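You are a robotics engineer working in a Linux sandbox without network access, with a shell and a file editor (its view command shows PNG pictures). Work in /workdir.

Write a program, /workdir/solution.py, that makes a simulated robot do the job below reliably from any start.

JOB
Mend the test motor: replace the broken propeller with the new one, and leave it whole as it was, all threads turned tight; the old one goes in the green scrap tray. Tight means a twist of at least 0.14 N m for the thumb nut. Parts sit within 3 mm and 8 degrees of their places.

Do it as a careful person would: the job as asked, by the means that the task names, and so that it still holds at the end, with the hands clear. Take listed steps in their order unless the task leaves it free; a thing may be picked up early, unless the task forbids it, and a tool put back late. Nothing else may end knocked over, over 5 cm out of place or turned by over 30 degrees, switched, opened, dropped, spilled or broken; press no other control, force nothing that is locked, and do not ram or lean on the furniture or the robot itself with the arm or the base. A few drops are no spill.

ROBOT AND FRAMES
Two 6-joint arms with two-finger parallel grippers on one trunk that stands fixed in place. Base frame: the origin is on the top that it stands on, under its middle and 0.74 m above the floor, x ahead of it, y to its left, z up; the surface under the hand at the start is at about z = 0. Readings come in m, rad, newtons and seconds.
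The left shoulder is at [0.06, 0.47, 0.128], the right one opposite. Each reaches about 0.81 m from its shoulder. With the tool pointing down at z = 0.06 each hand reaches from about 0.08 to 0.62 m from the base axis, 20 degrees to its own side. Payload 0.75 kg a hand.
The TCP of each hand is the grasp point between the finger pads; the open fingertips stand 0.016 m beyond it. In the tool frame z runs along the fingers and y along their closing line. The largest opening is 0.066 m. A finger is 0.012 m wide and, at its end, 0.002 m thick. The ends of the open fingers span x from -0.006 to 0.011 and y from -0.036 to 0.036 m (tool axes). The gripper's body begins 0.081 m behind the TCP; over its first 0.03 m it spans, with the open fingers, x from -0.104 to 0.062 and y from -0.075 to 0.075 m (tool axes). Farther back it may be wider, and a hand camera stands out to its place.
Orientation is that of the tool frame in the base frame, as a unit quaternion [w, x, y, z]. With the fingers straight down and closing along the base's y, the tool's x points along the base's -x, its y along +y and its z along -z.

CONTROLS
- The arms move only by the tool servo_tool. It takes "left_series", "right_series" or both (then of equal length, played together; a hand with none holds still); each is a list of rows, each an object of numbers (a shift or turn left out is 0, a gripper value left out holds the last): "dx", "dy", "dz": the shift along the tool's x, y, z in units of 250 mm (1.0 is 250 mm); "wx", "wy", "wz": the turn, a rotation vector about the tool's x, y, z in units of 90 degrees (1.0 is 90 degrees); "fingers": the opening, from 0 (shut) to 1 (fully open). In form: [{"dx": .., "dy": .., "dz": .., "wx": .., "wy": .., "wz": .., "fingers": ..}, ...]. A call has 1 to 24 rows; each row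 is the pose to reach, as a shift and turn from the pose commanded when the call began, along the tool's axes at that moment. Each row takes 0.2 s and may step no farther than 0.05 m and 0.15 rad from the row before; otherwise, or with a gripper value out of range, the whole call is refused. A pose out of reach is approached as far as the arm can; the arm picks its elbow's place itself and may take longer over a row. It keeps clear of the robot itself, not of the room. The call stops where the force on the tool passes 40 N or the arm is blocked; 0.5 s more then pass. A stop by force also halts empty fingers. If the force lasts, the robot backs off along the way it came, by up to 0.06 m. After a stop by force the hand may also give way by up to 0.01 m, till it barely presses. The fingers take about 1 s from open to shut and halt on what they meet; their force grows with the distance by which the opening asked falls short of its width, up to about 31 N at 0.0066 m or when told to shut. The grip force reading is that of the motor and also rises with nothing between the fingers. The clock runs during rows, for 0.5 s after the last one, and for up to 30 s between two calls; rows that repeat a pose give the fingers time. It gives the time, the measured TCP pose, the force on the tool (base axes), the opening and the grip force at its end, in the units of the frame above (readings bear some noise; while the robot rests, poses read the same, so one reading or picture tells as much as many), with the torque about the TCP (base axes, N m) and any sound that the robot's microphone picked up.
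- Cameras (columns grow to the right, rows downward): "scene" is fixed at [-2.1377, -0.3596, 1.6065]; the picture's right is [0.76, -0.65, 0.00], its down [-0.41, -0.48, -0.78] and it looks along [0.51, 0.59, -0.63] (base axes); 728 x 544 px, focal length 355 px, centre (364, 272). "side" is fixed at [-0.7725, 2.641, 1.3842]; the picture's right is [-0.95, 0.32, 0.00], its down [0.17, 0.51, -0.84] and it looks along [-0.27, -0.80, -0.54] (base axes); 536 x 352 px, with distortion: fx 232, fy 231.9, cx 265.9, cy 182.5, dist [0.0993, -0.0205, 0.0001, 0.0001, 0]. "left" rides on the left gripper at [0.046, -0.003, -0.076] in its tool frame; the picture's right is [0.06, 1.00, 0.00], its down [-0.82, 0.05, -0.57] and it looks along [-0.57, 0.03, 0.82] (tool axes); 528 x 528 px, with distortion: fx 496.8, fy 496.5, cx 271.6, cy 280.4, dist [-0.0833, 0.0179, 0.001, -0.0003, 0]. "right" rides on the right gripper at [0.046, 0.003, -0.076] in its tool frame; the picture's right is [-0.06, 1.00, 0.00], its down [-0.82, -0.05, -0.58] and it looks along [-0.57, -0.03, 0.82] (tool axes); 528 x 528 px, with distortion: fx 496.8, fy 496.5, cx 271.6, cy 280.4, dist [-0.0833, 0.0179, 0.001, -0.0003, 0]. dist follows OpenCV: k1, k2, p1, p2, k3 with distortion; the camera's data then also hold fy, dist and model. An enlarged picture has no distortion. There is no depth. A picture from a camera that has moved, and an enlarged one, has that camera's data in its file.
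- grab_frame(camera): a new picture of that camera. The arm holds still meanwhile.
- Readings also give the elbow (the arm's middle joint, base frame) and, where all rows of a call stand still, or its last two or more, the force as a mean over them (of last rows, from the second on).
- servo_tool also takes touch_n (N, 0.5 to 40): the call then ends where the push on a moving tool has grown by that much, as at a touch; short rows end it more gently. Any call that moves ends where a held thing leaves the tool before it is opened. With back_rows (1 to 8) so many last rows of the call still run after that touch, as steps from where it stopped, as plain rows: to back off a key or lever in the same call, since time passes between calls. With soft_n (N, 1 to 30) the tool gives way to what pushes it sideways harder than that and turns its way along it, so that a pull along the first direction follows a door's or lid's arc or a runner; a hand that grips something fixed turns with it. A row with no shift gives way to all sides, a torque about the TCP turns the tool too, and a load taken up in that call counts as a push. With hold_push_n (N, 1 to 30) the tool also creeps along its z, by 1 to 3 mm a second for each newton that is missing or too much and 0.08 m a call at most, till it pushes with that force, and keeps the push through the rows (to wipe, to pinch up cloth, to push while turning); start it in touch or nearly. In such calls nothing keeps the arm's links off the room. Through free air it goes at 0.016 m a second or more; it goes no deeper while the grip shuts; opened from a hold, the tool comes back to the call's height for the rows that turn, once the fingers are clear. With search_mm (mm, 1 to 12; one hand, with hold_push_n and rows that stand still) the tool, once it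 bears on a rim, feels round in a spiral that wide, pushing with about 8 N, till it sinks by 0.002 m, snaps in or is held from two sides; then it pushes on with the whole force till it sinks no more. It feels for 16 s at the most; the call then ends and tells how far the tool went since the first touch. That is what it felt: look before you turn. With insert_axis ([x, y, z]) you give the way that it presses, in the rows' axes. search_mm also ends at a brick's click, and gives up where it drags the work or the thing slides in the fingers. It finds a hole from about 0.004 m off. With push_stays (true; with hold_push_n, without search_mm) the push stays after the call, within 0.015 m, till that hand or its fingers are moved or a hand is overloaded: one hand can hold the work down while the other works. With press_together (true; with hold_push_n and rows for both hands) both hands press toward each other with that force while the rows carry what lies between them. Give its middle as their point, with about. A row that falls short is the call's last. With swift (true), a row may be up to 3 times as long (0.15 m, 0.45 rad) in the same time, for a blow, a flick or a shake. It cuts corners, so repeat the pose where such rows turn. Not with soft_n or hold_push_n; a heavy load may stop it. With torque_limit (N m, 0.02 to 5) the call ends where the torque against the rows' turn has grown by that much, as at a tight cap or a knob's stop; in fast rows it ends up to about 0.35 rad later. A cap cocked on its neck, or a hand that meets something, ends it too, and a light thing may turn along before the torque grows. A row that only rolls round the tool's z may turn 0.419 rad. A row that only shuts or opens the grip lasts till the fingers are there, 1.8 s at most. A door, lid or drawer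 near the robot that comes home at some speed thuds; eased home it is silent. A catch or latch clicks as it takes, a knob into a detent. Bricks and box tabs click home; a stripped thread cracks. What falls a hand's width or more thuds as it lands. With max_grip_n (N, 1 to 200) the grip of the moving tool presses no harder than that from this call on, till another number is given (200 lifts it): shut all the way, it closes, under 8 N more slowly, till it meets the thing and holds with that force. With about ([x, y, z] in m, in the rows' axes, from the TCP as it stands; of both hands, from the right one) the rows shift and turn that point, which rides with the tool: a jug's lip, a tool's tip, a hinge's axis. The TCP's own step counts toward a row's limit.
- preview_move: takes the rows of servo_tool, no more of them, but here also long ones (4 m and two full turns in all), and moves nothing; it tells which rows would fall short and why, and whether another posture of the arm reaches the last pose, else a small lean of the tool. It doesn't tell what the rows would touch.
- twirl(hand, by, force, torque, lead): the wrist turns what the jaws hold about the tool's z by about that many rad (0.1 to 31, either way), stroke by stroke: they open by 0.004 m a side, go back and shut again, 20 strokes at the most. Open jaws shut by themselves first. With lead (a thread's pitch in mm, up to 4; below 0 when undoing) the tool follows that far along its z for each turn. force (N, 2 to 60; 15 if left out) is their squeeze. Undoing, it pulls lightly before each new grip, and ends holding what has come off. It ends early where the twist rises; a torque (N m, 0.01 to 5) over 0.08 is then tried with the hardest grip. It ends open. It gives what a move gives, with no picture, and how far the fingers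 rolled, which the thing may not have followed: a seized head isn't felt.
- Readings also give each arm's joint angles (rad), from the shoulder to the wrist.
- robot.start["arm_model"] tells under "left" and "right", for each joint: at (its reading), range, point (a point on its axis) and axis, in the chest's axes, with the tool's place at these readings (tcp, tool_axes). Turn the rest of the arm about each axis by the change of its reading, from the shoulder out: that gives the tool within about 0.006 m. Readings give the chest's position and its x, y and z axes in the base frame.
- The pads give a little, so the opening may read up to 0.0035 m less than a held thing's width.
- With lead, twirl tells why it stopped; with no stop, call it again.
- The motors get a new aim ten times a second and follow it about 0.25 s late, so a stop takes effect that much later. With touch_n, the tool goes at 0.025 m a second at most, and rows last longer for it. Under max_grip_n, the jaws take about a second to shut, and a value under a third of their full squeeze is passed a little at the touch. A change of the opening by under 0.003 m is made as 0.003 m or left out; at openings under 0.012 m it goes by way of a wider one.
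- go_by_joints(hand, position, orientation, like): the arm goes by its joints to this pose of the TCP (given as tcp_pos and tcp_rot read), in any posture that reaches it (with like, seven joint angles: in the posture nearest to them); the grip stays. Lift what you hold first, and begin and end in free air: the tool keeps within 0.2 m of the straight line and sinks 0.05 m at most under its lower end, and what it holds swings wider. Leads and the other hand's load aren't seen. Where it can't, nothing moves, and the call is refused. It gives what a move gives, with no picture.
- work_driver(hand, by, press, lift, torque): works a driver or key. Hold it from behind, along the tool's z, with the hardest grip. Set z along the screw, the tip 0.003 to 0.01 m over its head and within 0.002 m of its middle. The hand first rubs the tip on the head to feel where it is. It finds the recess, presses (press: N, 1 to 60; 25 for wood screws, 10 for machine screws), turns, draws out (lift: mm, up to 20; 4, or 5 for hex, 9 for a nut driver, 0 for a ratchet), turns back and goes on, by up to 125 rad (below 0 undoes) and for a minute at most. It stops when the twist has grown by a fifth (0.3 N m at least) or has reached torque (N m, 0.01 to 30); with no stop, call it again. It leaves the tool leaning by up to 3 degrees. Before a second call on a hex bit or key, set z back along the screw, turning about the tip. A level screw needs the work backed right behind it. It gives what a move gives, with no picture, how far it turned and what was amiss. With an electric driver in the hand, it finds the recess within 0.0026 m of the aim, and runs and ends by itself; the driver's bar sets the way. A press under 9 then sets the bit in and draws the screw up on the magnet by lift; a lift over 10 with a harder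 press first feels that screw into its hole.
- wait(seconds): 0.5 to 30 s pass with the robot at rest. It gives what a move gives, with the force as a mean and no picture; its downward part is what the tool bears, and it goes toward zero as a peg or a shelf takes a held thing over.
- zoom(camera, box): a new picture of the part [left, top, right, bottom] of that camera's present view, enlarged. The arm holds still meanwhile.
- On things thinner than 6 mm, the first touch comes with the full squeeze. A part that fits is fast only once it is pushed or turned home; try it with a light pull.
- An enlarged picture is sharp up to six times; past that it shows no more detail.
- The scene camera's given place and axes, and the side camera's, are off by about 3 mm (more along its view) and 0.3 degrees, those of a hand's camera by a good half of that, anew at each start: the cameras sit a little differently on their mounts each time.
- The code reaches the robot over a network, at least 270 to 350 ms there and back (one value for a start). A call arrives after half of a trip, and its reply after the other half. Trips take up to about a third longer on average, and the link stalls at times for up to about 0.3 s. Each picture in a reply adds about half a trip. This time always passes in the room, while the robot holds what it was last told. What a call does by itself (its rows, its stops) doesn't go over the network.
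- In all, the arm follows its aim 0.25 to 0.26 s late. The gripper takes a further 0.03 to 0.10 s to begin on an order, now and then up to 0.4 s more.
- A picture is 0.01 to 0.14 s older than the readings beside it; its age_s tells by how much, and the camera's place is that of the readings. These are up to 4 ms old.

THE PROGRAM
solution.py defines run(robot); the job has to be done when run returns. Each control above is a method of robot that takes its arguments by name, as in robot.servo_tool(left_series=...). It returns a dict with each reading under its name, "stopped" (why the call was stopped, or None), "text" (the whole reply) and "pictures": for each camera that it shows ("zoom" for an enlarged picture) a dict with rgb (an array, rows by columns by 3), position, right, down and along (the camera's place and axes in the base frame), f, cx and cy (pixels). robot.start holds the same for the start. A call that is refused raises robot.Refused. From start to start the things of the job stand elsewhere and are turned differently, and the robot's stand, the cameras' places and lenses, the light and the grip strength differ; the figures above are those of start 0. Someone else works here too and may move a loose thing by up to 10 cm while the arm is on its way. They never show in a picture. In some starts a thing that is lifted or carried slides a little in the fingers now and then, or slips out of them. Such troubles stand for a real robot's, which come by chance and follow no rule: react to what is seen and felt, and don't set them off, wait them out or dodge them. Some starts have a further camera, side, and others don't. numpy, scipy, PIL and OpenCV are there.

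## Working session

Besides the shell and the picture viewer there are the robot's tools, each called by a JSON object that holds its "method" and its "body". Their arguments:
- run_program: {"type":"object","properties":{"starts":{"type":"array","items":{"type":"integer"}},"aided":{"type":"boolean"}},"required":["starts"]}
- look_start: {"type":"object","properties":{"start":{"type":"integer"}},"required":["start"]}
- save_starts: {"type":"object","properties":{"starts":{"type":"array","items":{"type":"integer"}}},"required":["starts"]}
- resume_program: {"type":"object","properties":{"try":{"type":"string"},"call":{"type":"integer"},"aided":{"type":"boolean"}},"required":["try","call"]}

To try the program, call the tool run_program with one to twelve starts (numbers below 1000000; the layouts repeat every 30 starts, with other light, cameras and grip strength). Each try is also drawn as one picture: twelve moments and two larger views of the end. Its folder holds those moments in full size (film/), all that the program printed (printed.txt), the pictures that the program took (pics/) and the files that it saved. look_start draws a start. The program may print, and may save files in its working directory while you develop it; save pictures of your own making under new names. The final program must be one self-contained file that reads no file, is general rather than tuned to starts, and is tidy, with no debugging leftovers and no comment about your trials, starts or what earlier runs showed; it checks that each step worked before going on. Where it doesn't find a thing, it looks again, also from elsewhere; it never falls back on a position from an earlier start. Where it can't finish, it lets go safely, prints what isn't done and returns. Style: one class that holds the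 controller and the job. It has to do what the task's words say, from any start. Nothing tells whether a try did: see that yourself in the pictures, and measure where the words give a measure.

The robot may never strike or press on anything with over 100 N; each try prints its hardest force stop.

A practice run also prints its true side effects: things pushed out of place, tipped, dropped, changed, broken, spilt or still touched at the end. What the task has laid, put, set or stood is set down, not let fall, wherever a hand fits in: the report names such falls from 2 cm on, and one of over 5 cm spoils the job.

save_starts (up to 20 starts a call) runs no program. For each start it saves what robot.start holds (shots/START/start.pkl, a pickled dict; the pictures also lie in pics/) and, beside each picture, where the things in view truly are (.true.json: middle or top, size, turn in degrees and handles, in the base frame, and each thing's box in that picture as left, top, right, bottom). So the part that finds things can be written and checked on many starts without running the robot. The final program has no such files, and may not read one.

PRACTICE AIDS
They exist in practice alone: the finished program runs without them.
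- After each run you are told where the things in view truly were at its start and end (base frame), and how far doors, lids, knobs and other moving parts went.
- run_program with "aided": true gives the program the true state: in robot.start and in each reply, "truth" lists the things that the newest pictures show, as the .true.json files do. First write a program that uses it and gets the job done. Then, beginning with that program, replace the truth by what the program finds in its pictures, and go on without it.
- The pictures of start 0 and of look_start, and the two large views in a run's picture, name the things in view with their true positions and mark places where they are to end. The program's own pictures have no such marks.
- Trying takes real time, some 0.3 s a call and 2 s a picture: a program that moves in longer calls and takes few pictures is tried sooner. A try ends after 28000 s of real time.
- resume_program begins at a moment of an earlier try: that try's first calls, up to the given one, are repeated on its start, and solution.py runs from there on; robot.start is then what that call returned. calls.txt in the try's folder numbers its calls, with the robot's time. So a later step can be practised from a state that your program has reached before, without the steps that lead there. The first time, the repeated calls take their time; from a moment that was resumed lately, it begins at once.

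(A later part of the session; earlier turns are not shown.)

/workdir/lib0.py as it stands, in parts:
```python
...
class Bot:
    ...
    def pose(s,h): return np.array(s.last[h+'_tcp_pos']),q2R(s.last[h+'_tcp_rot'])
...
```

{"method": "run_program", "body": {"starts": [0], "aided": true}}

```text
start 0: the program ran to its end; ended at 97 s after 70 calls; force stops 0; side effects: none; picture: runs/004_start0/film.png
truly, at the start (base frame, m): drive plate middle [0.39, -0.04, 0.111], turned -90.0 degrees; new propeller middle [0.262, -0.224, 0.03], turned 34.0 degrees; spinner cone middle [0.39, -0.04, 0.154], turned -90.0 degrees; broken propeller middle [0.39, -0.033, 0.119], turned -90.0 degrees; scrap top [0.35, 0.19, 0.004], turned -90.0 degrees; peg block middle [0.262, -0.224, 0.016], turned 34.0 degrees; green scrap tray middle [0.35, 0.19, 0.018], turned -90.0 degrees; motor test stand middle [0.39, -0.04, 0.079], turned -90.0 degrees; receiver pack middle [0.32, 0.36, 0.015], turned -86.0 degrees; leaflet middle [0.609, -0.009, 0.133], turned -92.0 degrees; radio receiver middle [0.44, 0.36, 0.01], turned -93.0 degrees
truly, at the end (base frame, m): new propeller middle [0.262, -0.224, 0.03], turned 34.0 degrees; prop washer middle [0.39, -0.04, 0.129], turned -90.0 degrees; spinner cone middle [0.39, -0.04, 0.154], turned -90.0 degrees; broken propeller middle [0.39, -0.033, 0.119], turned -90.0 degrees; scrap top [0.35, 0.19, 0.004], turned -90.0 degrees; peg block middle [0.262, -0.224, 0.016], turned 34.0 degrees; motor test stand middle [0.39, -0.04, 0.079], turned -90.0 degrees; green scrap tray middle [0.35, 0.19, 0.018], turned -90.0 degrees; receiver pack middle [0.32, 0.36, 0.015], turned -86.0 degrees; radio receiver middle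 [0.44, 0.36, 0.01], turned -93.0 degrees; leaflet middle [0.609, -0.009, 0.133], turned -92.0 degrees; small parts board middle [0.26, 0.572, 0.012], turned -90.0 degrees
-cmd=[  2.6   2.1 -12.7] rerr=[ 0.02  3.33 -0.31] F=[-6.7, -4.7, -2.2] T=[-0.01, 0.0, -0.11] gap=0.066 gf=0.0 stop=None
[64.2] wait right p=[ 462.7 -117.9  187.2] p-cmd=[  2.7   2.1 -12.8] rerr=[ 0.02  3.33 -0.21] F=[-3.7, -3.5, -1.0] T=[-0.05, 0.02, -0.09] gap=0.066 gf=0.1 stop=None
[68.0] move right p=[341.1 -98.6 206.8] p-cmd=[ 11.1   1.4 -13.2] rerr=[-0.75  3.54  0.11] F=[5.3, 5.9, 2.5] T=[0.0, -0.02, 0.06] gap=0.066 gf=0.1 stop=None
[69.8] wait right p=[340.8 -98.7 206.8] p-cmd=[ 10.8   1.3 -13.2] rerr=[-0.64  3.58 -0.04] F=[4.1, 5.4, 2.0] T=[-0.05, 0.01, 0.04] gap=0.066 gf=0.0 stop=None
[72.7] move right p=[308.  -41.7 215.3] p-cmd=[ 8.  -1.7 -4.7] rerr=[-0.34  2.98  0.34] F=[-4.7, -7.5, -3.2] T=[0.04, -0.01, 0.05] gap=0.066 gf=0.0 stop=None
[74.5] wait right p=[308.3 -41.  215.5] p-cmd=[ 8.3 -1.  -4.5] rerr=[-0.34  2.98  0.23] F=[-4.0, -6.8, -4.1] T=[0.11, -0.02, 0.1] gap=0.066 gf=0.1 stop=None
[76.9] move right p=[314.8  -2.7 204.6] p-cmd=[ 4.8 -2.7 -5.4] rerr=[-0.21  2.82  0.3 ] F=[-3.2, -6.1, -1.9] T=[0.05, -0.05, 0.05] gap=0.066 gf=0.1 stop=None
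[78.8] wait right p=[314.8  -2.5 204.6] p-cmd=[ 4.8 -2.5 -5.4] rerr=[-0.21  2.82  0.19] F=[-2.7, -6.1, -2.1] T=[0.04, -0.02, 0.04] gap=0.066 gf=0.0 stop=None
[81.2] move right p=[303.5 -35.3 206.7] p-cmd=[  3.5   4.7 -13.3] rerr=[-1.03  3.44 -0.23] F=[4.7, 8.7, 2.8] T=[-0.05, 0.04, -0.02] gap=0.066 gf=0.0 stop=None
[83.0] wait right p=[303.4 -35.7 206.7] p-cmd=[  3.4   4.3 -13.3] rerr=[-1.03  3.44 -0.11] F=[4.8, 8.6, 1.8] T=[-0.02, 0.01, -0.02] gap=0.066 gf=0.0 stop=None
[86.1] move right p=[ 220.7 -246.5  149.4] p-cmd=[ 0.7  3.5 -0.6] rerr=[ 0.15  3.04 -0.09] F=[1.6, 4.2, 0.7] T=[-0.08, 0.0, -0.05] gap=0.066 gf=0.1 stop=None
[87.9] wait right p=[ 219.8 -247.3  148.7] p-cmd=[-0.2  2.7 -1.3] rerr=[ 0.01  3.12 -0.09] F=[2.3, 3.3, 0.3] T=[-0.08, 0.0, -0.06] gap=0.066 gf=0.1 stop=None
[90.1] move right p=[ 256.8 -221.7   71.5] p-cmd=[-3.2  3.3  1.5] rerr=[0.22 2.82 0.06] F=[-1.0, -0.6, 1.2] T=[-0.03, 0.05, -0.07] gap=0.066 gf=0.0 stop=None
[92.0] wait right p=[ 257.  -221.3   70.1] p-cmd=[-3.   3.7  0.1] rerr=[0.33 2.86 0.06] F=[-1.2, -1.4, 1.2] T=[-0.05, -0.01, -0.04] gap=0.066 gf=0.0 stop=None
[94.4] move right p=[ 262.3 -223.1  192.1] p-cmd=[ 2.3  1.9 -7.9] rerr=[-0.57  3.67  0.92] F=[0.3, 0.9, -2.2] T=[0.03, -0.03, 0.08] gap=0.066 gf=0.1 stop=None
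[96.2] wait right p=[ 262.4 -223.1  193. ] p-cmd=[ 2.4  1.9 -7. ] rerr=[-0.46  3.55  0.69] F=[0.2, 1.0, -2.2] T=[0.04, -0.07, 0.08] gap=0.066 gf=0.0 stop=None
```

```bash
cd /workdir; cut -c1-175 runs/004_start0/printed.txt | head -44; cat > showlog.py <<'E'
import sys,pickle,cv2,numpy as np
run=sys.argv[1]; cols=int(sys.argv[2]); sc=float(sys.argv[3]); L=pickle.load(open(run+'/log.pkl','rb'))
idx=[int(a) for a in sys.argv[4:]] or range(len(L))
ims=[]
for i in idx:
    im=cv2.resize(L[i]['pic']['rgb'][:,:,::-1],None,fx=sc,fy=sc,interpolation=cv2.INTER_AREA if sc<1 else cv2.INTER_CUBIC).copy()
    cv2.putText(im,f"{i} {L[i].get('tag','')}",(4,16),0,0.5,(0,255,255),1); ims.append(im)
h,w=ims[0].shape[:2]; rows=(len(ims)+cols-1)//cols
M=np.zeros((rows*h,cols*w,3),np.uint8)
for k,i in enumerate(ims):
    r,c=divmod(k,cols); M[r*h:r*h+i.shape[0],c*w:c*w+i.shape[1]]=i[:h,:w]
cv2.imwrite('v/a.png',M)
E
python3 showlog.py runs/004_start0 5 0.65
```

```text
[1.8] move left p=[279.6 217.3 280.4] p-cmd=[-0.4 -2.7  0.4] rerr=[0.11 0.34 0.23] F=[2.9, -4.6, 2.8] T=[0.02, 0.03, 0.04] gap=0.066 gf=0.0 stop=None
[3.7] move right p=[294.2 -64.9 250. ] p-cmd=[ 4.2 -4.9  0. ] rerr=[-0.46  0.11  0.  ] F=[-3.0, -6.0, -3.7] T=[0.03, -0.02, 0.1] gap=0.066 gf=0.0 stop=None
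[5.0] wait right p=[294.5 -64.4 250.2] p-cmd=[ 4.5 -4.4  0.2] rerr=[-0.46 -0.    0.  ] F=[-3.2, -6.3, -2.9] T=[0.08, 0.0, 0.1] gap=0.066 gf=0.1 stop=None
[6.4] wait right p=[294.6 -64.2 250.4] p-cmd=[ 4.6 -4.2  0.4] rerr=[-0.34 -0.    0.  ] F=[-2.9, -6.4, -4.1] T=[0.05, 0.04, 0.1] gap=0.066 gf=0.0 stop=None
[7.8] wait right p=[294.7 -64.1 250.4] p-cmd=[ 4.7 -4.1  0.4] rerr=[-0.34 -0.    0.  ] F=[-2.6, -5.6, -3.1] T=[0.08, 0.0, 0.08] gap=0.066 gf=0.1 stop=None
[9.1] wait right p=[294.6 -64.  250.5] p-cmd=[ 4.6 -4.   0.5] rerr=[-0.34 -0.    0.  ] F=[-2.3, -5.0, -2.9] T=[0.06, 0.02, 0.09] gap=0.066 gf=0.0 stop=None
[11.1] move right p=[295.5 -63.5 250.3] p-cmd=[ 5.5 -3.5  0.3] rerr=[-0.23 -0.23  0.  ] F=[-0.3, -1.9, -1.2] T=[0.09, 0.0, 0.04] gap=0.0331 gf=0.1 stop=None
[13.0] wait right p=[295.4 -63.4 250.2] p-cmd=[ 5.4 -3.4  0.2] rerr=[-0.23 -0.34  0.  ] F=[-0.6, -1.3, -0.5] T=[0.08, 0.0, 0.02] gap=0.0331 gf=0.0 stop=None
[14.8] move right p=[294.4 -63.6 250.1] p-cmd=[ 4.4 -3.6  0.1] rerr=[-0.23 -0.    0.  ] F=[-3.1, -5.1, -2.5] T=[0.06, -0.07, 0.0] gap=0.017 gf=0.0 stop=None
[16.6] wait right p=[294.4 -63.5 250.1] p-cmd=[ 4.4 -3.5  0.1] rerr=[-0.23 -0.    0.  ] F=[-1.7, -4.7, -2.8] T=[0.03, -0.06, 0.04] gap=0.017 gf=0.2 stop=None
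[18.5] move right p=[295.1 -62.9 250.3] p-cmd=[ 5.1 -2.9  0.3] rerr=[-0.11 -0.23  0.  ] F=[1.6, 1.2, 1.0] T=[0.03, 0.04, 0.01] gap=0.0 gf=24.2 stop=None
[20.3] wait right p=[295.  -62.9 250.2] p-cmd=[ 5.  -2.9  0.2] rerr=[-0.11 -0.23  0.  ] F=[0.3, -1.4, -0.1] T=[0.07, 0.03, 0.03] gap=0.0 gf=24.3 stop=None
[22.3] move right p=[292.7 -44.5 176.1] p-cmd=[ 2.7 -4.5  6.1] rerr=[ 0.34 -0.46 -0.11] F=[1.0, 0.9, 2.4] T=[-0.01, 0.03, 0.06] gap=0.066 gf=0.0 stop=None
[24.1] wait right p=[292.1 -44.3 175.1] p-cmd=[ 2.1 -4.3  5.1] rerr=[ 0.23 -0.46 -0.11] F=[2.1, 0.6, 2.1] T=[-0.02, 0.05, 0.05] gap=0.066 gf=0.1 stop=None
[26.1] move right p=[308.2 -40.1 104.7] p-cmd=[-1.8 -0.1  4.7] rerr=[ 0.23 -0.46 -0.23] F=[-0.4, 0.4, 2.2] T=[-0.03, 0.07, -0.08] gap=0.066 gf=0.0 stop=None
[28.0] wait right p=[308.3 -40.1 104.2] p-cmd=[-1.7 -0.1  4.2] rerr=[ 0.23 -0.46 -0.23] F=[-0.7, 1.1, 2.1] T=[-0.01, 0.08, -0.07] gap=0.066 gf=0.0 stop=None
[30.4] move right p=[312.1 -39.8  92.9] p-cmd=[ 2.1  0.2 -7.1] rerr=[-0.81  0.63 -0.09] F=[3.0, 5.1, -0.2] T=[-0.03, 0.04, 0.05] gap=0.066 gf=0.0 stop=None
[32.3] wait right p=[313.  -40.4  93.7] p-cmd=[ 3.  -0.4 -6.3] rerr=[-0.86  0.16 -0.34] F=[2.7, 4.9, -1.1] T=[0.05, 0.02, 0.08] gap=0.066 gf=0.1 stop=None
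[34.5] move right p=[313.4 -40.2 119. ] p-cmd=[  3.4  -0.2 -11. ] rerr=[-0.82  3.26 -0.14] F=[1.6, 4.9, -0.7] T=[-0.01, 0.05, 0.03] gap=0.066 gf=0.0 stop=None
[36.3] wait right p=[313.7 -40.3 119.4] p-cmd=[  3.7  -0.3 -10.6] rerr=[-0.88  3.05 -0.3 ] F=[1.5, 4.1, -1.0] T=[-0.01, 0.05, 0.07] gap=0.066 gf=0.0 stop=None
[41.0] move right p=[304.3 -41.3 215.6] p-cmd=[ 4.3 -1.3 -4.4] rerr=[-0.46  2.86 -0.11] F=[-4.4, -5.9, -3.1] T=[0.0, -0.03, -0.08] gap=0.066 gf=0.1 stop=None
[42.8] wait right p=[303.8 -40.8 216. ] p-cmd=[ 3.8 -0.8 -4. ] rerr=[-0.46  2.98  0.  ] F=[-3.8, -7.8, -3.0] T=[0.04, -0.09, -0.1] gap=0.066 gf=0.0 stop=None
[44.7] move right p=[353.4 -47.7 208.8] p-cmd=[ 3.4  2.3 -6.2] rerr=[-0.34  3.21 -0.11] F=[-5.3, -7.1, -3.0] T=[0.03, -0.05, -0.05] gap=0.066 gf=0.0 stop=None
[46.6] wait right p=[353.7 -47.4 209.1] p-cmd=[ 3.7  2.6 -5.9] rerr=[-0.34  3.21 -0.11] F=[-5.5, -7.6, -3.8] T=[0.02, -0.03, -0.06] gap=0.066 gf=0.0 stop=None
[49.4] move right p=[ 314.9 -115.4  211.1] p-cmd=[ 4.9  4.6 -8.9] rerr=[-0.6   3.48 -0.3 ] F=[3.6, 6.1, 2.0] T=[-0.04, 0.06, -0.04] gap=0.066 gf=0.0 stop=None
[51.2] wait right p=[ 315.1 -115.9  210.8] p-cmd=[ 5.1  4.1 -9.2] rerr=[-0.71  3.44 -0.15] F=[4.1, 5.5, 1.8] T=[-0.04, 0.06, -0.08] gap=0.066 gf=0.0 stop=None
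[54.0] move right p=[ 392.1 -138.9  209.9] p-cmd=[  2.1   1.1 -10.1] rerr=[-0.08  3.32 -0.44] F=[-5.4, -5.0, -2.9] T=[0.01, -0.04, -0.08] gap=0.066 gf=0.1 stop=None
[55.9] wait right p=[ 392.3 -138.7  210. ] p-cmd=[  2.3   1.3 -10. ] rerr=[-0.08  3.32 -0.44] F=[-5.9, -4.6, -2.8] T=[0.09, -0.05, -0.05] gap=0.066 gf=0.1 stop=None
[57.7] move right p=[393.5 -91.1 200.4] p-cmd=[ 3.5 -1.1 -9.6] rerr=[-0.24  3.32  0.05] F=[-6.0, -6.3, -2.7] T=[-0.04, -0.06, 0.07] gap=0.066 gf=0.1 stop=None
[59.5] wait right p=[394.4 -90.3 199.8] p-cmd=[  4.4  -0.3 -10.2] rerr=[-0.24  3.32  0.05] F=[-5.4, -6.0, -3.1] T=[-0.02, -0.07, 0.08] gap=0.066 gf=0.0 stop=None
[62.3] move right p=[ 462.6 -117.9  187.3] p-cmd=[  2.6   2.1 -12.7] rerr=[ 0.02  3.33 -0.31] F=[-6.7, -4.7, -2.2] T=[-0.01, 0.0, -0.11] gap=0.066 gf=0.0 stop=None
[64.2] wait right p=[ 462.7 -117.9  187.2] p-cmd=[  2.7   2.1 -12.8] rerr=[ 0.02  3.33 -0.21] F=[-3.7, -3.5, -1.0] T=[-0.05, 0.02, -0.09] gap=0.066 gf=0.1 stop=None
[68.0] move right p=[341.1 -98.6 206.8] p-cmd=[ 11.1   1.4 -13.2] rerr=[-0.75  3.54  0.11] F=[5.3, 5.9, 2.5] T=[0.0, -0.02, 0.06] gap=0.066 gf=0.1 stop=None
[69.8] wait right p=[340.8 -98.7 206.8] p-cmd=[ 10.8   1.3 -13.2] rerr=[-0.64  3.58 -0.04] F=[4.1, 5.4, 2.0] T=[-0.05, 0.01, 0.04] gap=0.066 gf=0.0 stop=None
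[72.7] move right p=[308.  -41.7 215.3] p-cmd=[ 8.  -1.7 -4.7] rerr=[-0.34  2.98  0.34] F=[-4.7, -7.5, -3.2] T=[0.04, -0.01, 0.05] gap=0.066 gf=0.0 stop=None
[74.5] wait right p=[308.3 -41.  215.5] p-cmd=[ 8.3 -1.  -4.5] rerr=[-0.34  2.98  0.23] F=[-4.0, -6.8, -4.1] T=[0.11, -0.02, 0.1] gap=0.066 gf=0.1 stop=None
[76.9] move right p=[314.8  -2.7 204.6] p-cmd=[ 4.8 -2.7 -5.4] rerr=[-0.21  2.82  0.3 ] F=[-3.2, -6.1, -1.9] T=[0.05, -0.05, 0.05] gap=0.066 gf=0.1 stop=None
[78.8] wait right p=[314.8  -2.5 204.6] p-cmd=[ 4.8 -2.5 -5.4] rerr=[-0.21  2.82  0.19] F=[-2.7, -6.1, -2.1] T=[0.04, -0.02, 0.04] gap=0.066 gf=0.0 stop=None
[81.2] move right p=[303.5 -35.3 206.7] p-cmd=[  3.5   4.7 -13.3] rerr=[-1.03  3.44 -0.23] F=[4.7, 8.7, 2.8] T=[-0.05, 0.04, -0.02] gap=0.066 gf=0.0 stop=None
[83.0] wait right p=[303.4 -35.7 206.7] p-cmd=[  3.4   4.3 -13.3] rerr=[-1.03  3.44 -0.11] F=[4.8, 8.6, 1.8] T=[-0.02, 0.01, -0.02] gap=0.066 gf=0.0 stop=None
[86.1] move right p=[ 220.7 -246.5  149.4] p-cmd=[ 0.7  3.5 -0.6] rerr=[ 0.15  3.04 -0.09] F=[1.6, 4.2, 0.7] T=[-0.08, 0.0, -0.05] gap=0.066 gf=0.1 stop=None
[87.9] wait right p=[ 219.8 -247.3  148.7] p-cmd=[-0.2  2.7 -1.3] rerr=[ 0.01  3.12 -0.09] F=[2.3, 3.3, 0.3] T=[-0.08, 0.0, -0.06] gap=0.066 gf=0.1 stop=None
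[90.1] move right p=[ 256.8 -221.7   71.5] p-cmd=[-3.2  3.3  1.5] rerr=[0.22 2.82 0.06] F=[-1.0, -0.6, 1.2] T=[-0.03, 0.05, -0.07] gap=0.066 gf=0.0 stop=None
[92.0] wait right p=[ 257.  -221.3   70.1] p-cmd=[-3.   3.7  0.1] rerr=[0.33 2.86 0.06] F=[-1.2, -1.4, 1.2] T=[-0.05, -0.01, -0.04] gap=0.066 gf=0.0 stop=None
```

View /workdir/v/a.png

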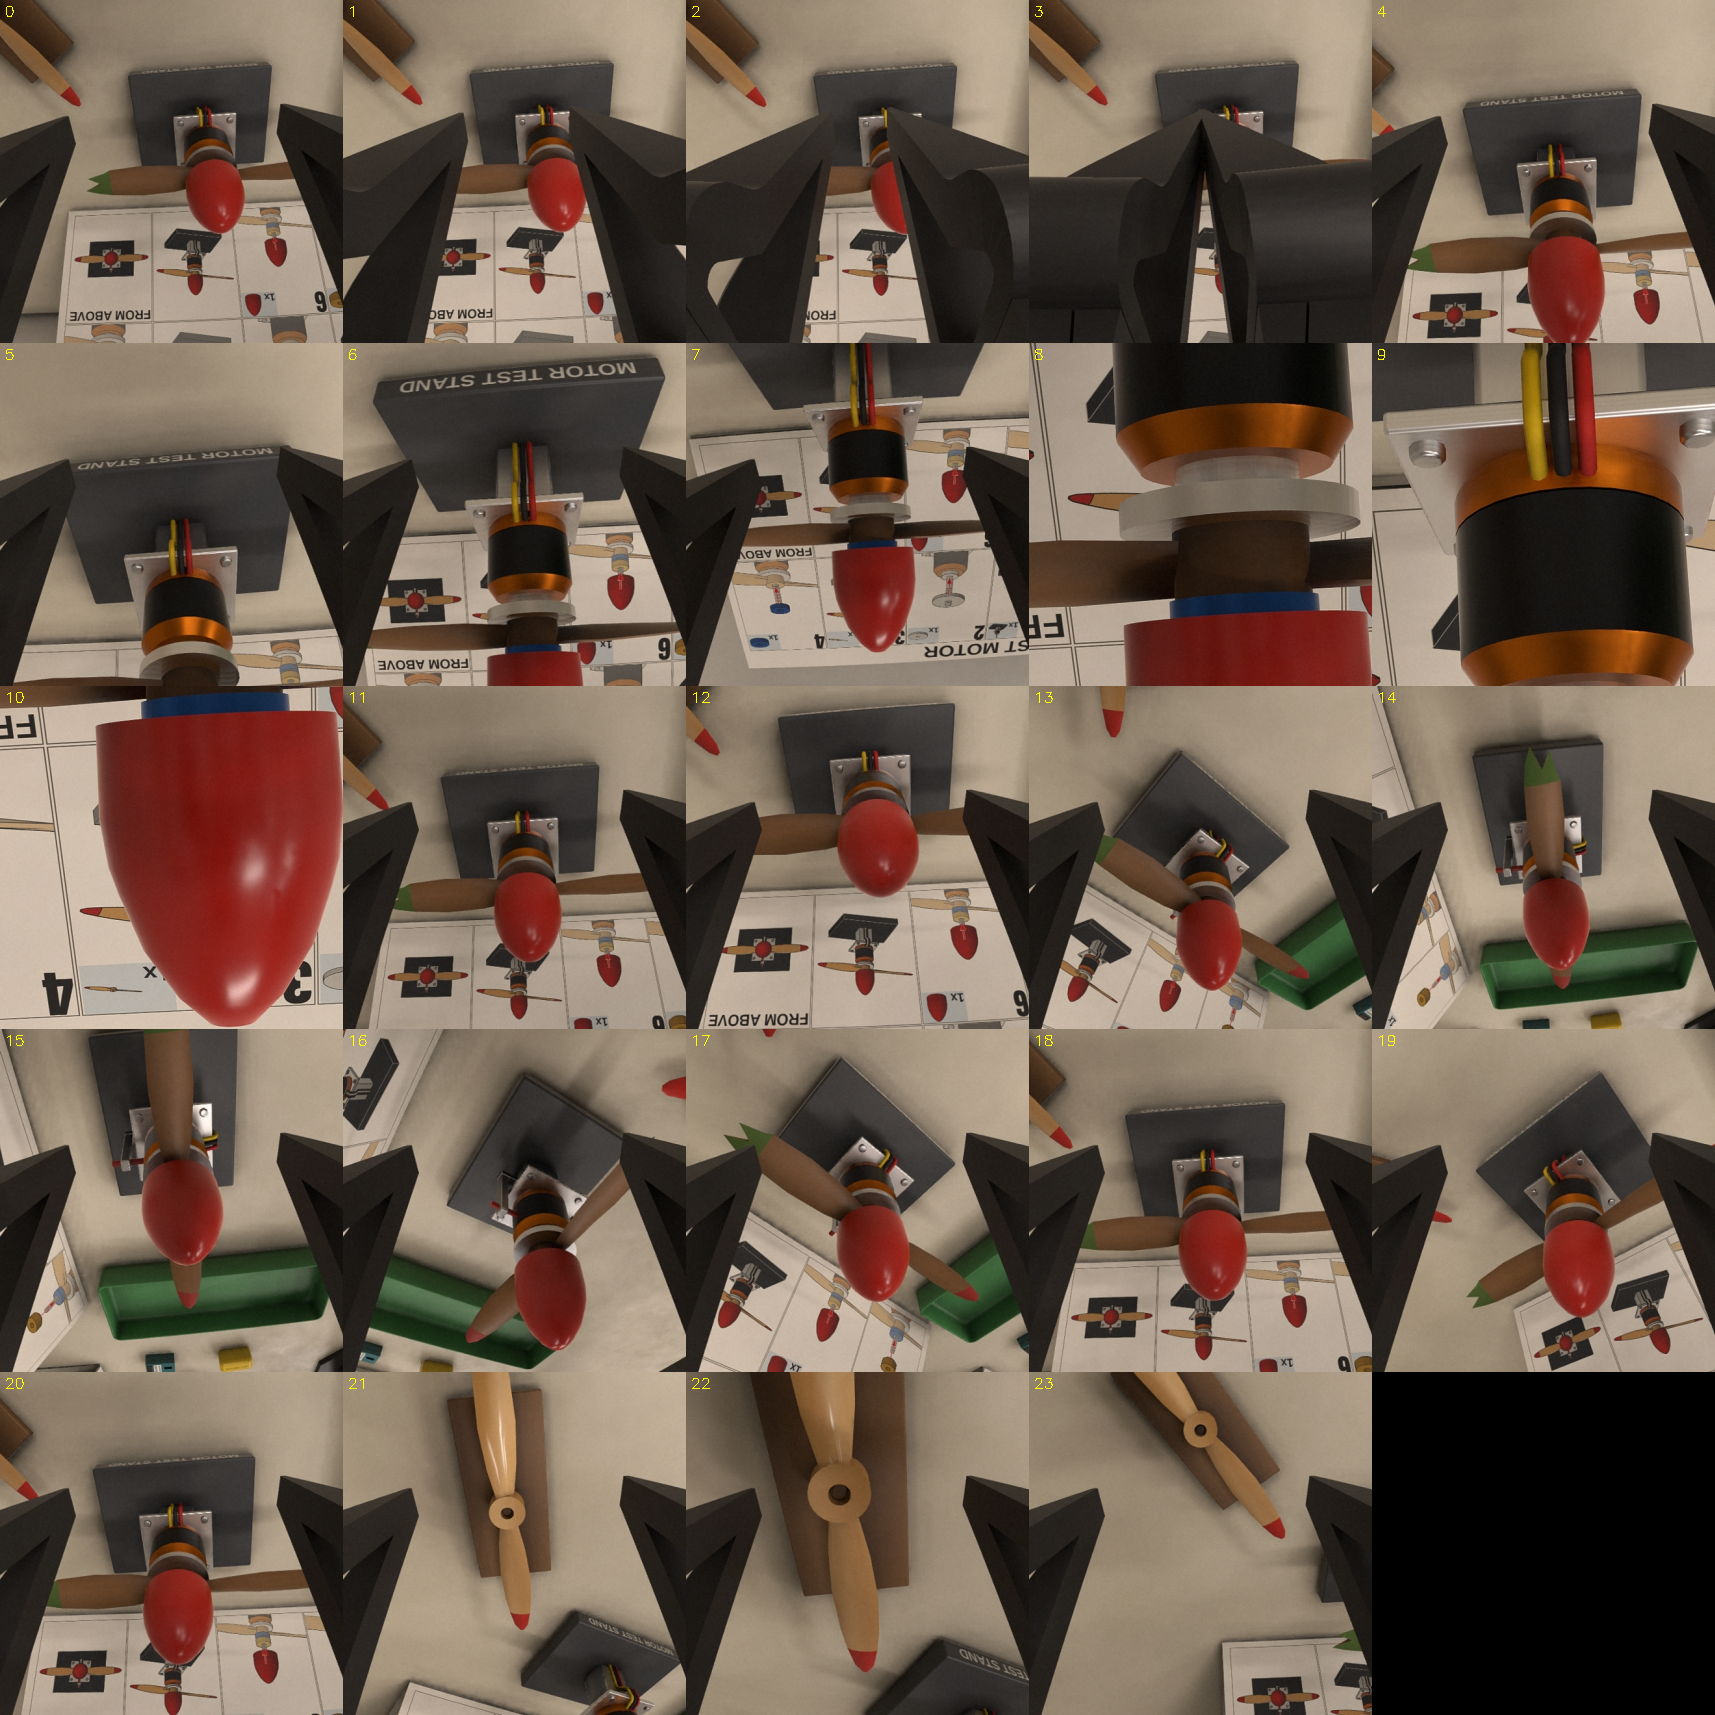

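```bash
cd /workdir; python3 showlog.py runs/004_start0 2 1.6 4 6 13 16
```

```text
(no output)
```

View /workdir/v/a.png

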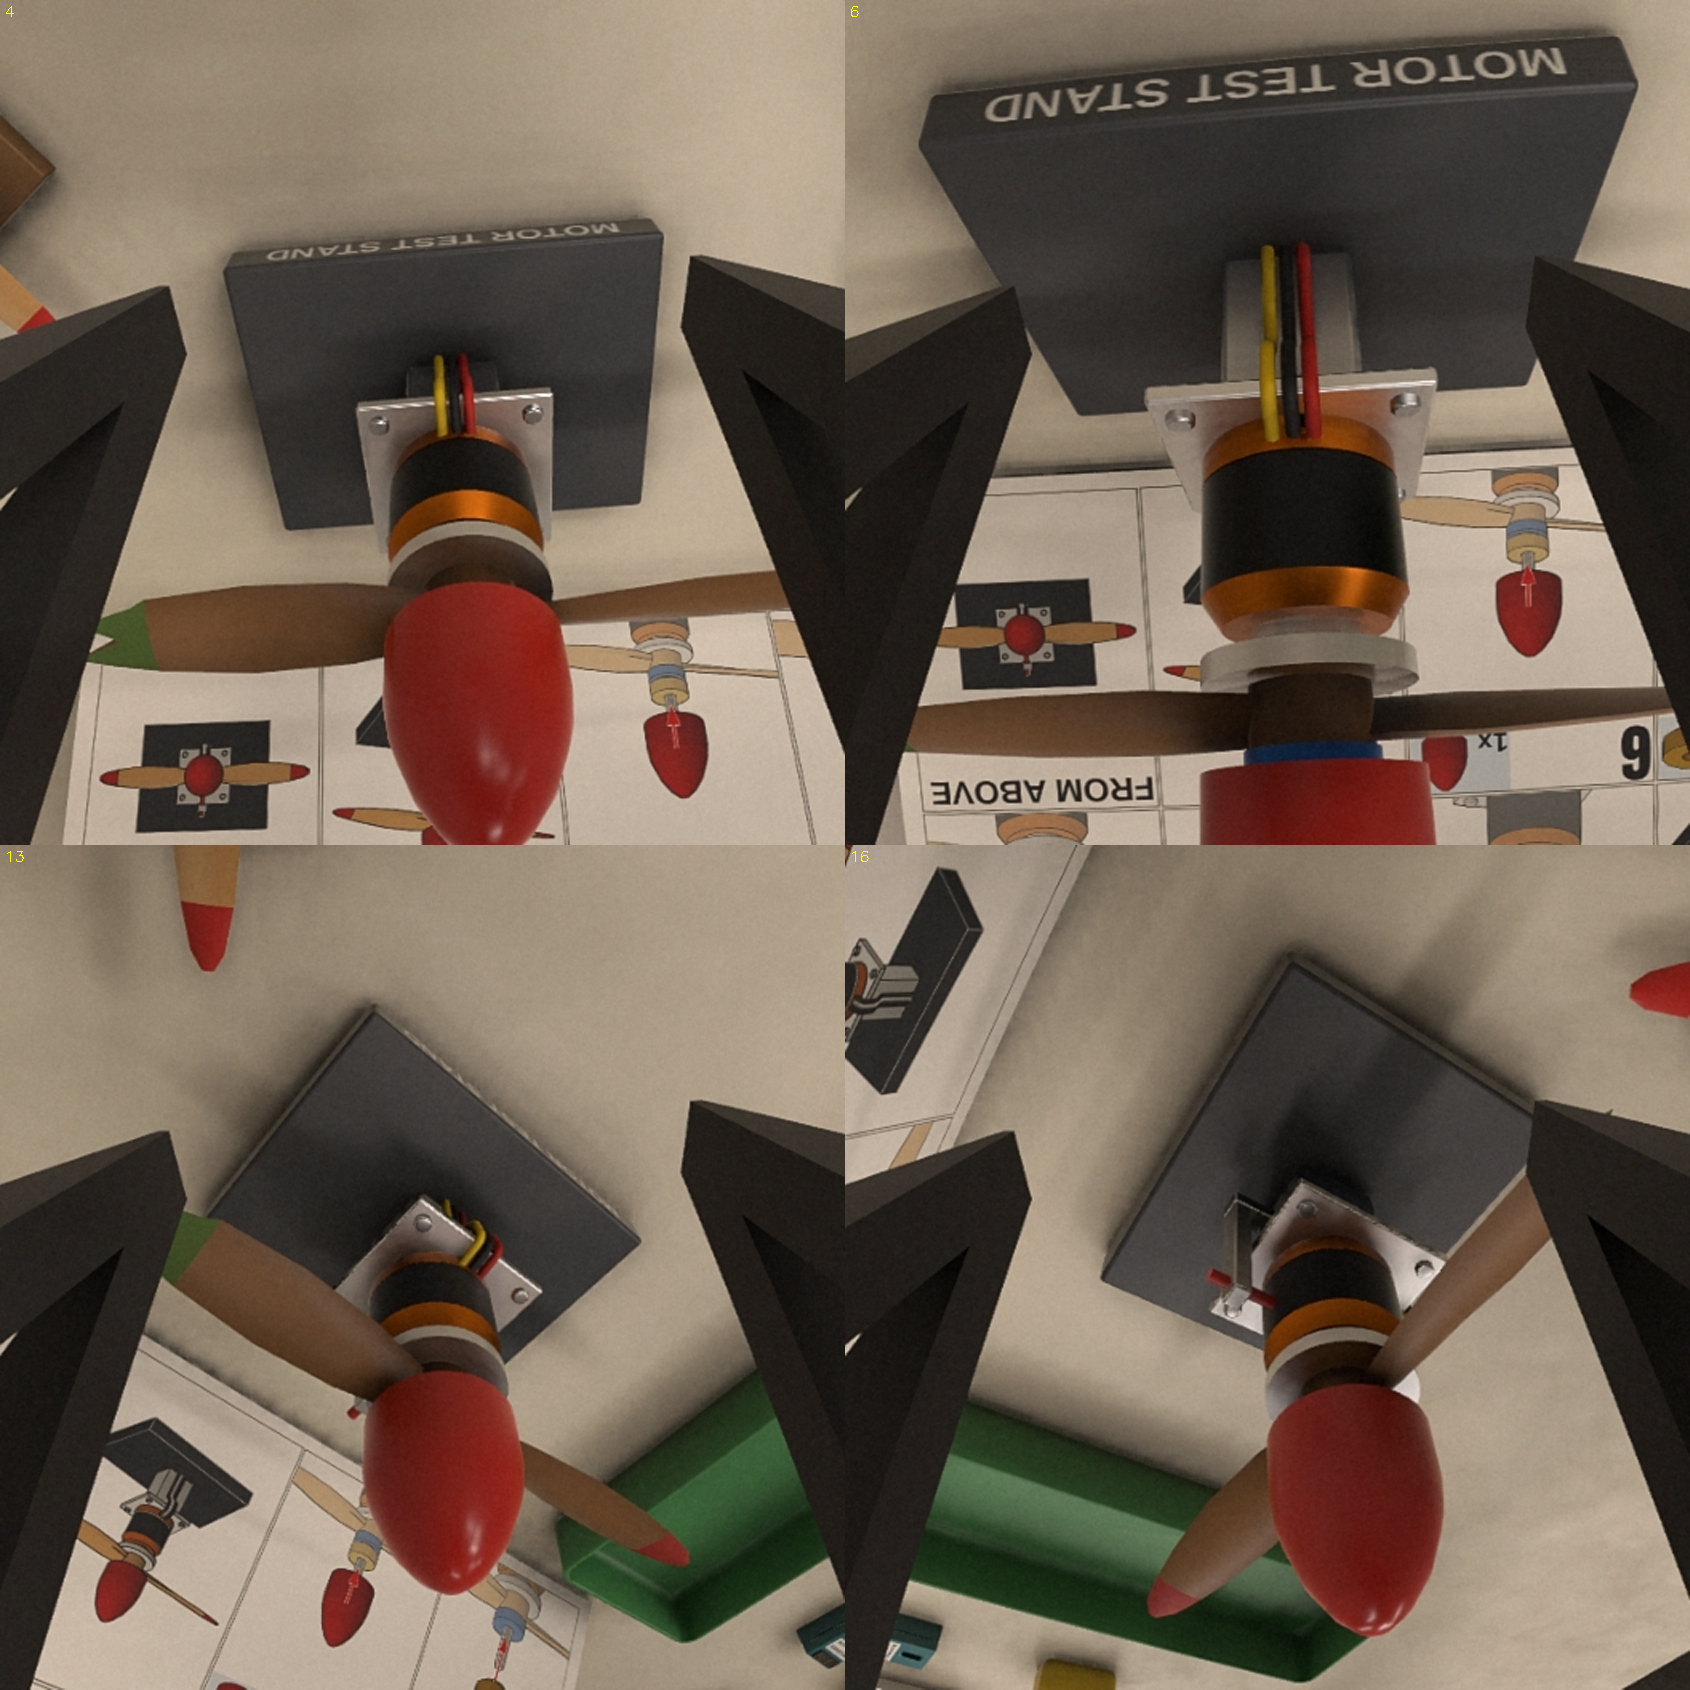

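```bash
cd /workdir; cat > vis.py <<'E'
import numpy as np, cv2
from scipy.spatial.transform import Rotation as Rot
def rv(w): return Rot.from_rotvec(w).as_matrix()
def ortho(M):
    u,_,vt=np.linalg.svd(M); return u@vt
def cam_pose(pic): return np.array(pic['position'],float), ortho(np.array([pic['right'],pic['down'],pic['along']],float).T)
def proj_c(pic,X):
    z=np.maximum(X[...,2],1e-3); x=X[...,0]/z; y=X[...,1]/z
    if 'dist' in pic:
        k1,k2,p1,p2,k3=pic['dist']; r2=np.minimum(x*x+y*y,1.5); g=1+r2*(k1+r2*(k2+r2*k3))
        x,y=x*g+2*p1*x*y+p2*(r2+2*x*x),y*g+p1*(r2+2*y*y)+2*p2*x*y
    return np.stack([pic['f']*x+pic['cx'],pic.get('fy',pic['f'])*y+pic['cy']],-1)-0.5
def proj(pic,pose,X): return proj_c(pic,(np.asarray(X)-pose[0])@pose[1])
def rays(pic,uv):
    K=np.array([[pic['f'],0,pic['cx']],[0,pic.get('fy',pic['f']),pic['cy']],[0,0,1.]])
    xy=cv2.undistortPoints(np.asarray(uv,float).reshape(-1,1,2)+0.5,K,np.array(pic.get('dist',np.zeros(5)),float)).reshape(-1,2)
    return np.c_[xy,np.ones(len(xy))]
E
cat > ba0.py <<'E'
import pickle,numpy as np
from vis import *
from scipy.optimize import least_squares
np.set_printoptions(precision=2,suppress=True,linewidth=150)
L=pickle.load(open('runs/004_start0/log.pkl','rb'))
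O=np.array([0.39,-0.04,0])
obs={4:((0,0),[('bt',-1,-1,224,268),('bt',-1,1,663,236),('bt',1,-1,286,530),('bt',1,1,641,503),('bb',-1,-1,233,254),('bb',-1,1,651,219),('mt',-1,-1,357,408),('mt',-1,1,552,393),('bo',-1,-1,379,427),('bo',-1,1,533,414)]),
6:((845,0),[('bt',-1,-1,920,145),('bt',-1,1,1638,85),('bt',1,-1,1079,415),('bt',1,1,1528,385),('bb',-1,-1,931,96),('bb',-1,1,1620,36),('mt',-1,-1,1146,402),('mt',-1,1,1438,381),('mb',-1,-1,1148,388),('mb',-1,1,1436,368),('bo',-1,-1,1180,422),('bo',-1,1,1406,406)]),
13:((0,845),[('bt',-1,-1,374,1010),('bt',-1,1,640,1241),('mt',-1,-1,420,1198),('mt',-1,1,541,1292),('bo',-1,-1,423,1223),('bo',-1,1,520,1296),('tip',0,0,452,1580)]),
16:((845,845),[('bt',-1,-1,1292,960),('bt',1,-1,1102,1278),('mt',-1,-1,1302,1184),('bo',-1,-1,1307,1209),('bo',-1,1,1425,1269),('tip',0,0,1372,1625)])}
def pt(g,k,a,b):
    hb,mw,z0,z1,bb,zb=g
    return O+dict(bt=[a*.055,b*.07,hb],bb=[a*.055,b*.07,0],mt=[a*mw,b*mw,z1],mb=[a*mw,b*mw,z0],bo=[a*bb,b*bb,zb],tip=[0,0,.18])[k]
def res(x):
    r=[]
    for j,(i,(off,ob)) in enumerate(obs.items()):
        p,R=cam_pose(L[i]['pic']); d=x[6+6*j:12+6*j]; pose=(p+d[:3],rv(d[3:])@R)
        for k,a,b,u,v in ob: r+=list(proj(L[i]['pic'],pose,pt(x[:6],k,a,b))-(np.array([u,v])-off)/1.6)
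    return np.array(r)
s=least_squares(res,np.r_[.016,.028,.06,.065,.022,.067,np.zeros(24)])
print(s.x[:6]*1000,np.std(s.fun))
for j in range(4): d=s.x[6+6*j:12+6*j]; print(d[:3]*1000,np.degrees(d[3:]))
# ring heights from picture 6 (near points and widths)
for j,i,off,items in ((1,6,(845,0),[('bell lo',1298,447,1203,1395),('bell hi',1304,566,1203,1409),('dp lo',1308,640,1200,1418),('dp hi',1309,661,1200,1418),('cone lo',1314,758,1200,1432)]),):
    p,R=cam_pose(L[i]['pic']); d=s.x[6+6*j:12+6*j]; pose=(p+d[:3],rv(d[3:])@R)
    for n,u,v,ul,ur in items:
        for r in (0.020,0.021,0.022):
            ray=pose[1]@rays(L[i]['pic'],(np.array([u,v])-off)/1.6)[0]; t=(O[0]-r-pose[0][0])/ray[0]; X=pose[0]+t*ray
            w=proj(L[i]['pic'],pose,[[.39-.003,-.04-r,X[2]],[.39-.003,-.04+r,X[2]]])[:,0]*1.6+845
            print(n,r,(X-O)*1000,w,ul,ur)
E
python3 ba0.py
```

```text
[14.11 27.78 57.72 61.09 21.46 61.71] 4.820988544551754
[-2.46  1.09  5.44] [ 1.05  0.59 -0.86]
[-4.19  1.34  2.33] [ 1.35  0.7  -0.9 ]
[0.43 2.81 7.64] [ 0.35  1.06 -0.95]
[-188.43   47.37   12.74] [-11.69  -3.09 -88.61]
bell lo 0.02 [-20.     0.59  68.75] [1206.66 1393.15] 1203 1395
bell lo 0.021 [-21.     0.62  69.27] [1202.04 1398.1 ] 1203 1395
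bell lo 0.022 [-22.     0.65  69.78] [1197.41 1403.06] 1203 1395
bell hi 0.02 [-20.     0.55  93.03] [1206.12 1405.22] 1203 1409
bell hi 0.021 [-21.     0.58  93.36] [1201.2  1410.42] 1203 1409
bell hi 0.022 [-22.     0.61  93.7 ] [1196.28 1415.63] 1203 1409
dp lo 0.02 [-20.     0.58 106.53] [1205.9  1412.46] 1200 1418
dp lo 0.021 [-21.     0.61 106.77] [1200.8 1417.8] 1200 1418
dp lo 0.022 [-22.     0.64 107.01] [1195.7  1423.15] 1200 1418
dp hi 0.02 [-20.     0.57 110.18] [1205.85 1414.47] 1200 1418
dp hi 0.021 [-21.     0.6  110.39] [1200.7  1419.86] 1200 1418
dp hi 0.022 [-22.     0.62 110.61] [1195.55 1425.24] 1200 1418
cone lo 0.02 [-20.     0.57 126.09] [1205.7 1423.6] 1200 1432
cone lo 0.021 [-21.     0.6  126.19] [1200.33 1429.15] 1200 1432
cone lo 0.022 [-22.     0.63 126.28] [1194.97 1434.71] 1200 1432
```

```bash
cd /workdir; sed -i "s/\[('bt',-1,-1,1292,960),('bt',1,-1,1102,1278),('mt',-1,-1,1302,1184),('bo',-1,-1,1307,1209),('bo',-1,1,1425,1269)/[('bt',1,-1,1292,960),('bt',1,1,1102,1278),('mt',1,-1,1302,1184),('bo',1,-1,1307,1209),('bo',-1,-1,1425,1269)/" ba0.py; python3 ba0.py | grep -v -E ' 0.02 | 0.022 '; python3 showlog.py runs/004_start0 3 1.05 8 9 10
```

```text
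[14.78 27.94 58.63 61.86 22.28 63.65] 0.6389586918260708
[-2.87  1.12  6.42] [ 1.04  0.56 -0.86]
[-4.69  1.35  3.34] [ 1.35  0.66 -0.89]
[-1.47  0.18  7.36] [ 0.88  0.63 -0.76]
[-0.48 -4.37  5.21] [ 1.6  -0.06 -0.76]
bell lo 0.021 [-21.     0.61  70.15] [1202.35 1397.82] 1203 1395
bell hi 0.021 [-21.     0.57  94.32] [1201.54 1410.11] 1203 1409
dp lo 0.021 [-21.     0.6  107.77] [1201.16 1417.48] 1200 1418
dp hi 0.021 [-21.     0.59 111.4 ] [1201.06 1419.53] 1200 1418
cone lo 0.021 [-21.     0.6  127.25] [1200.72 1428.81] 1200 1432
```

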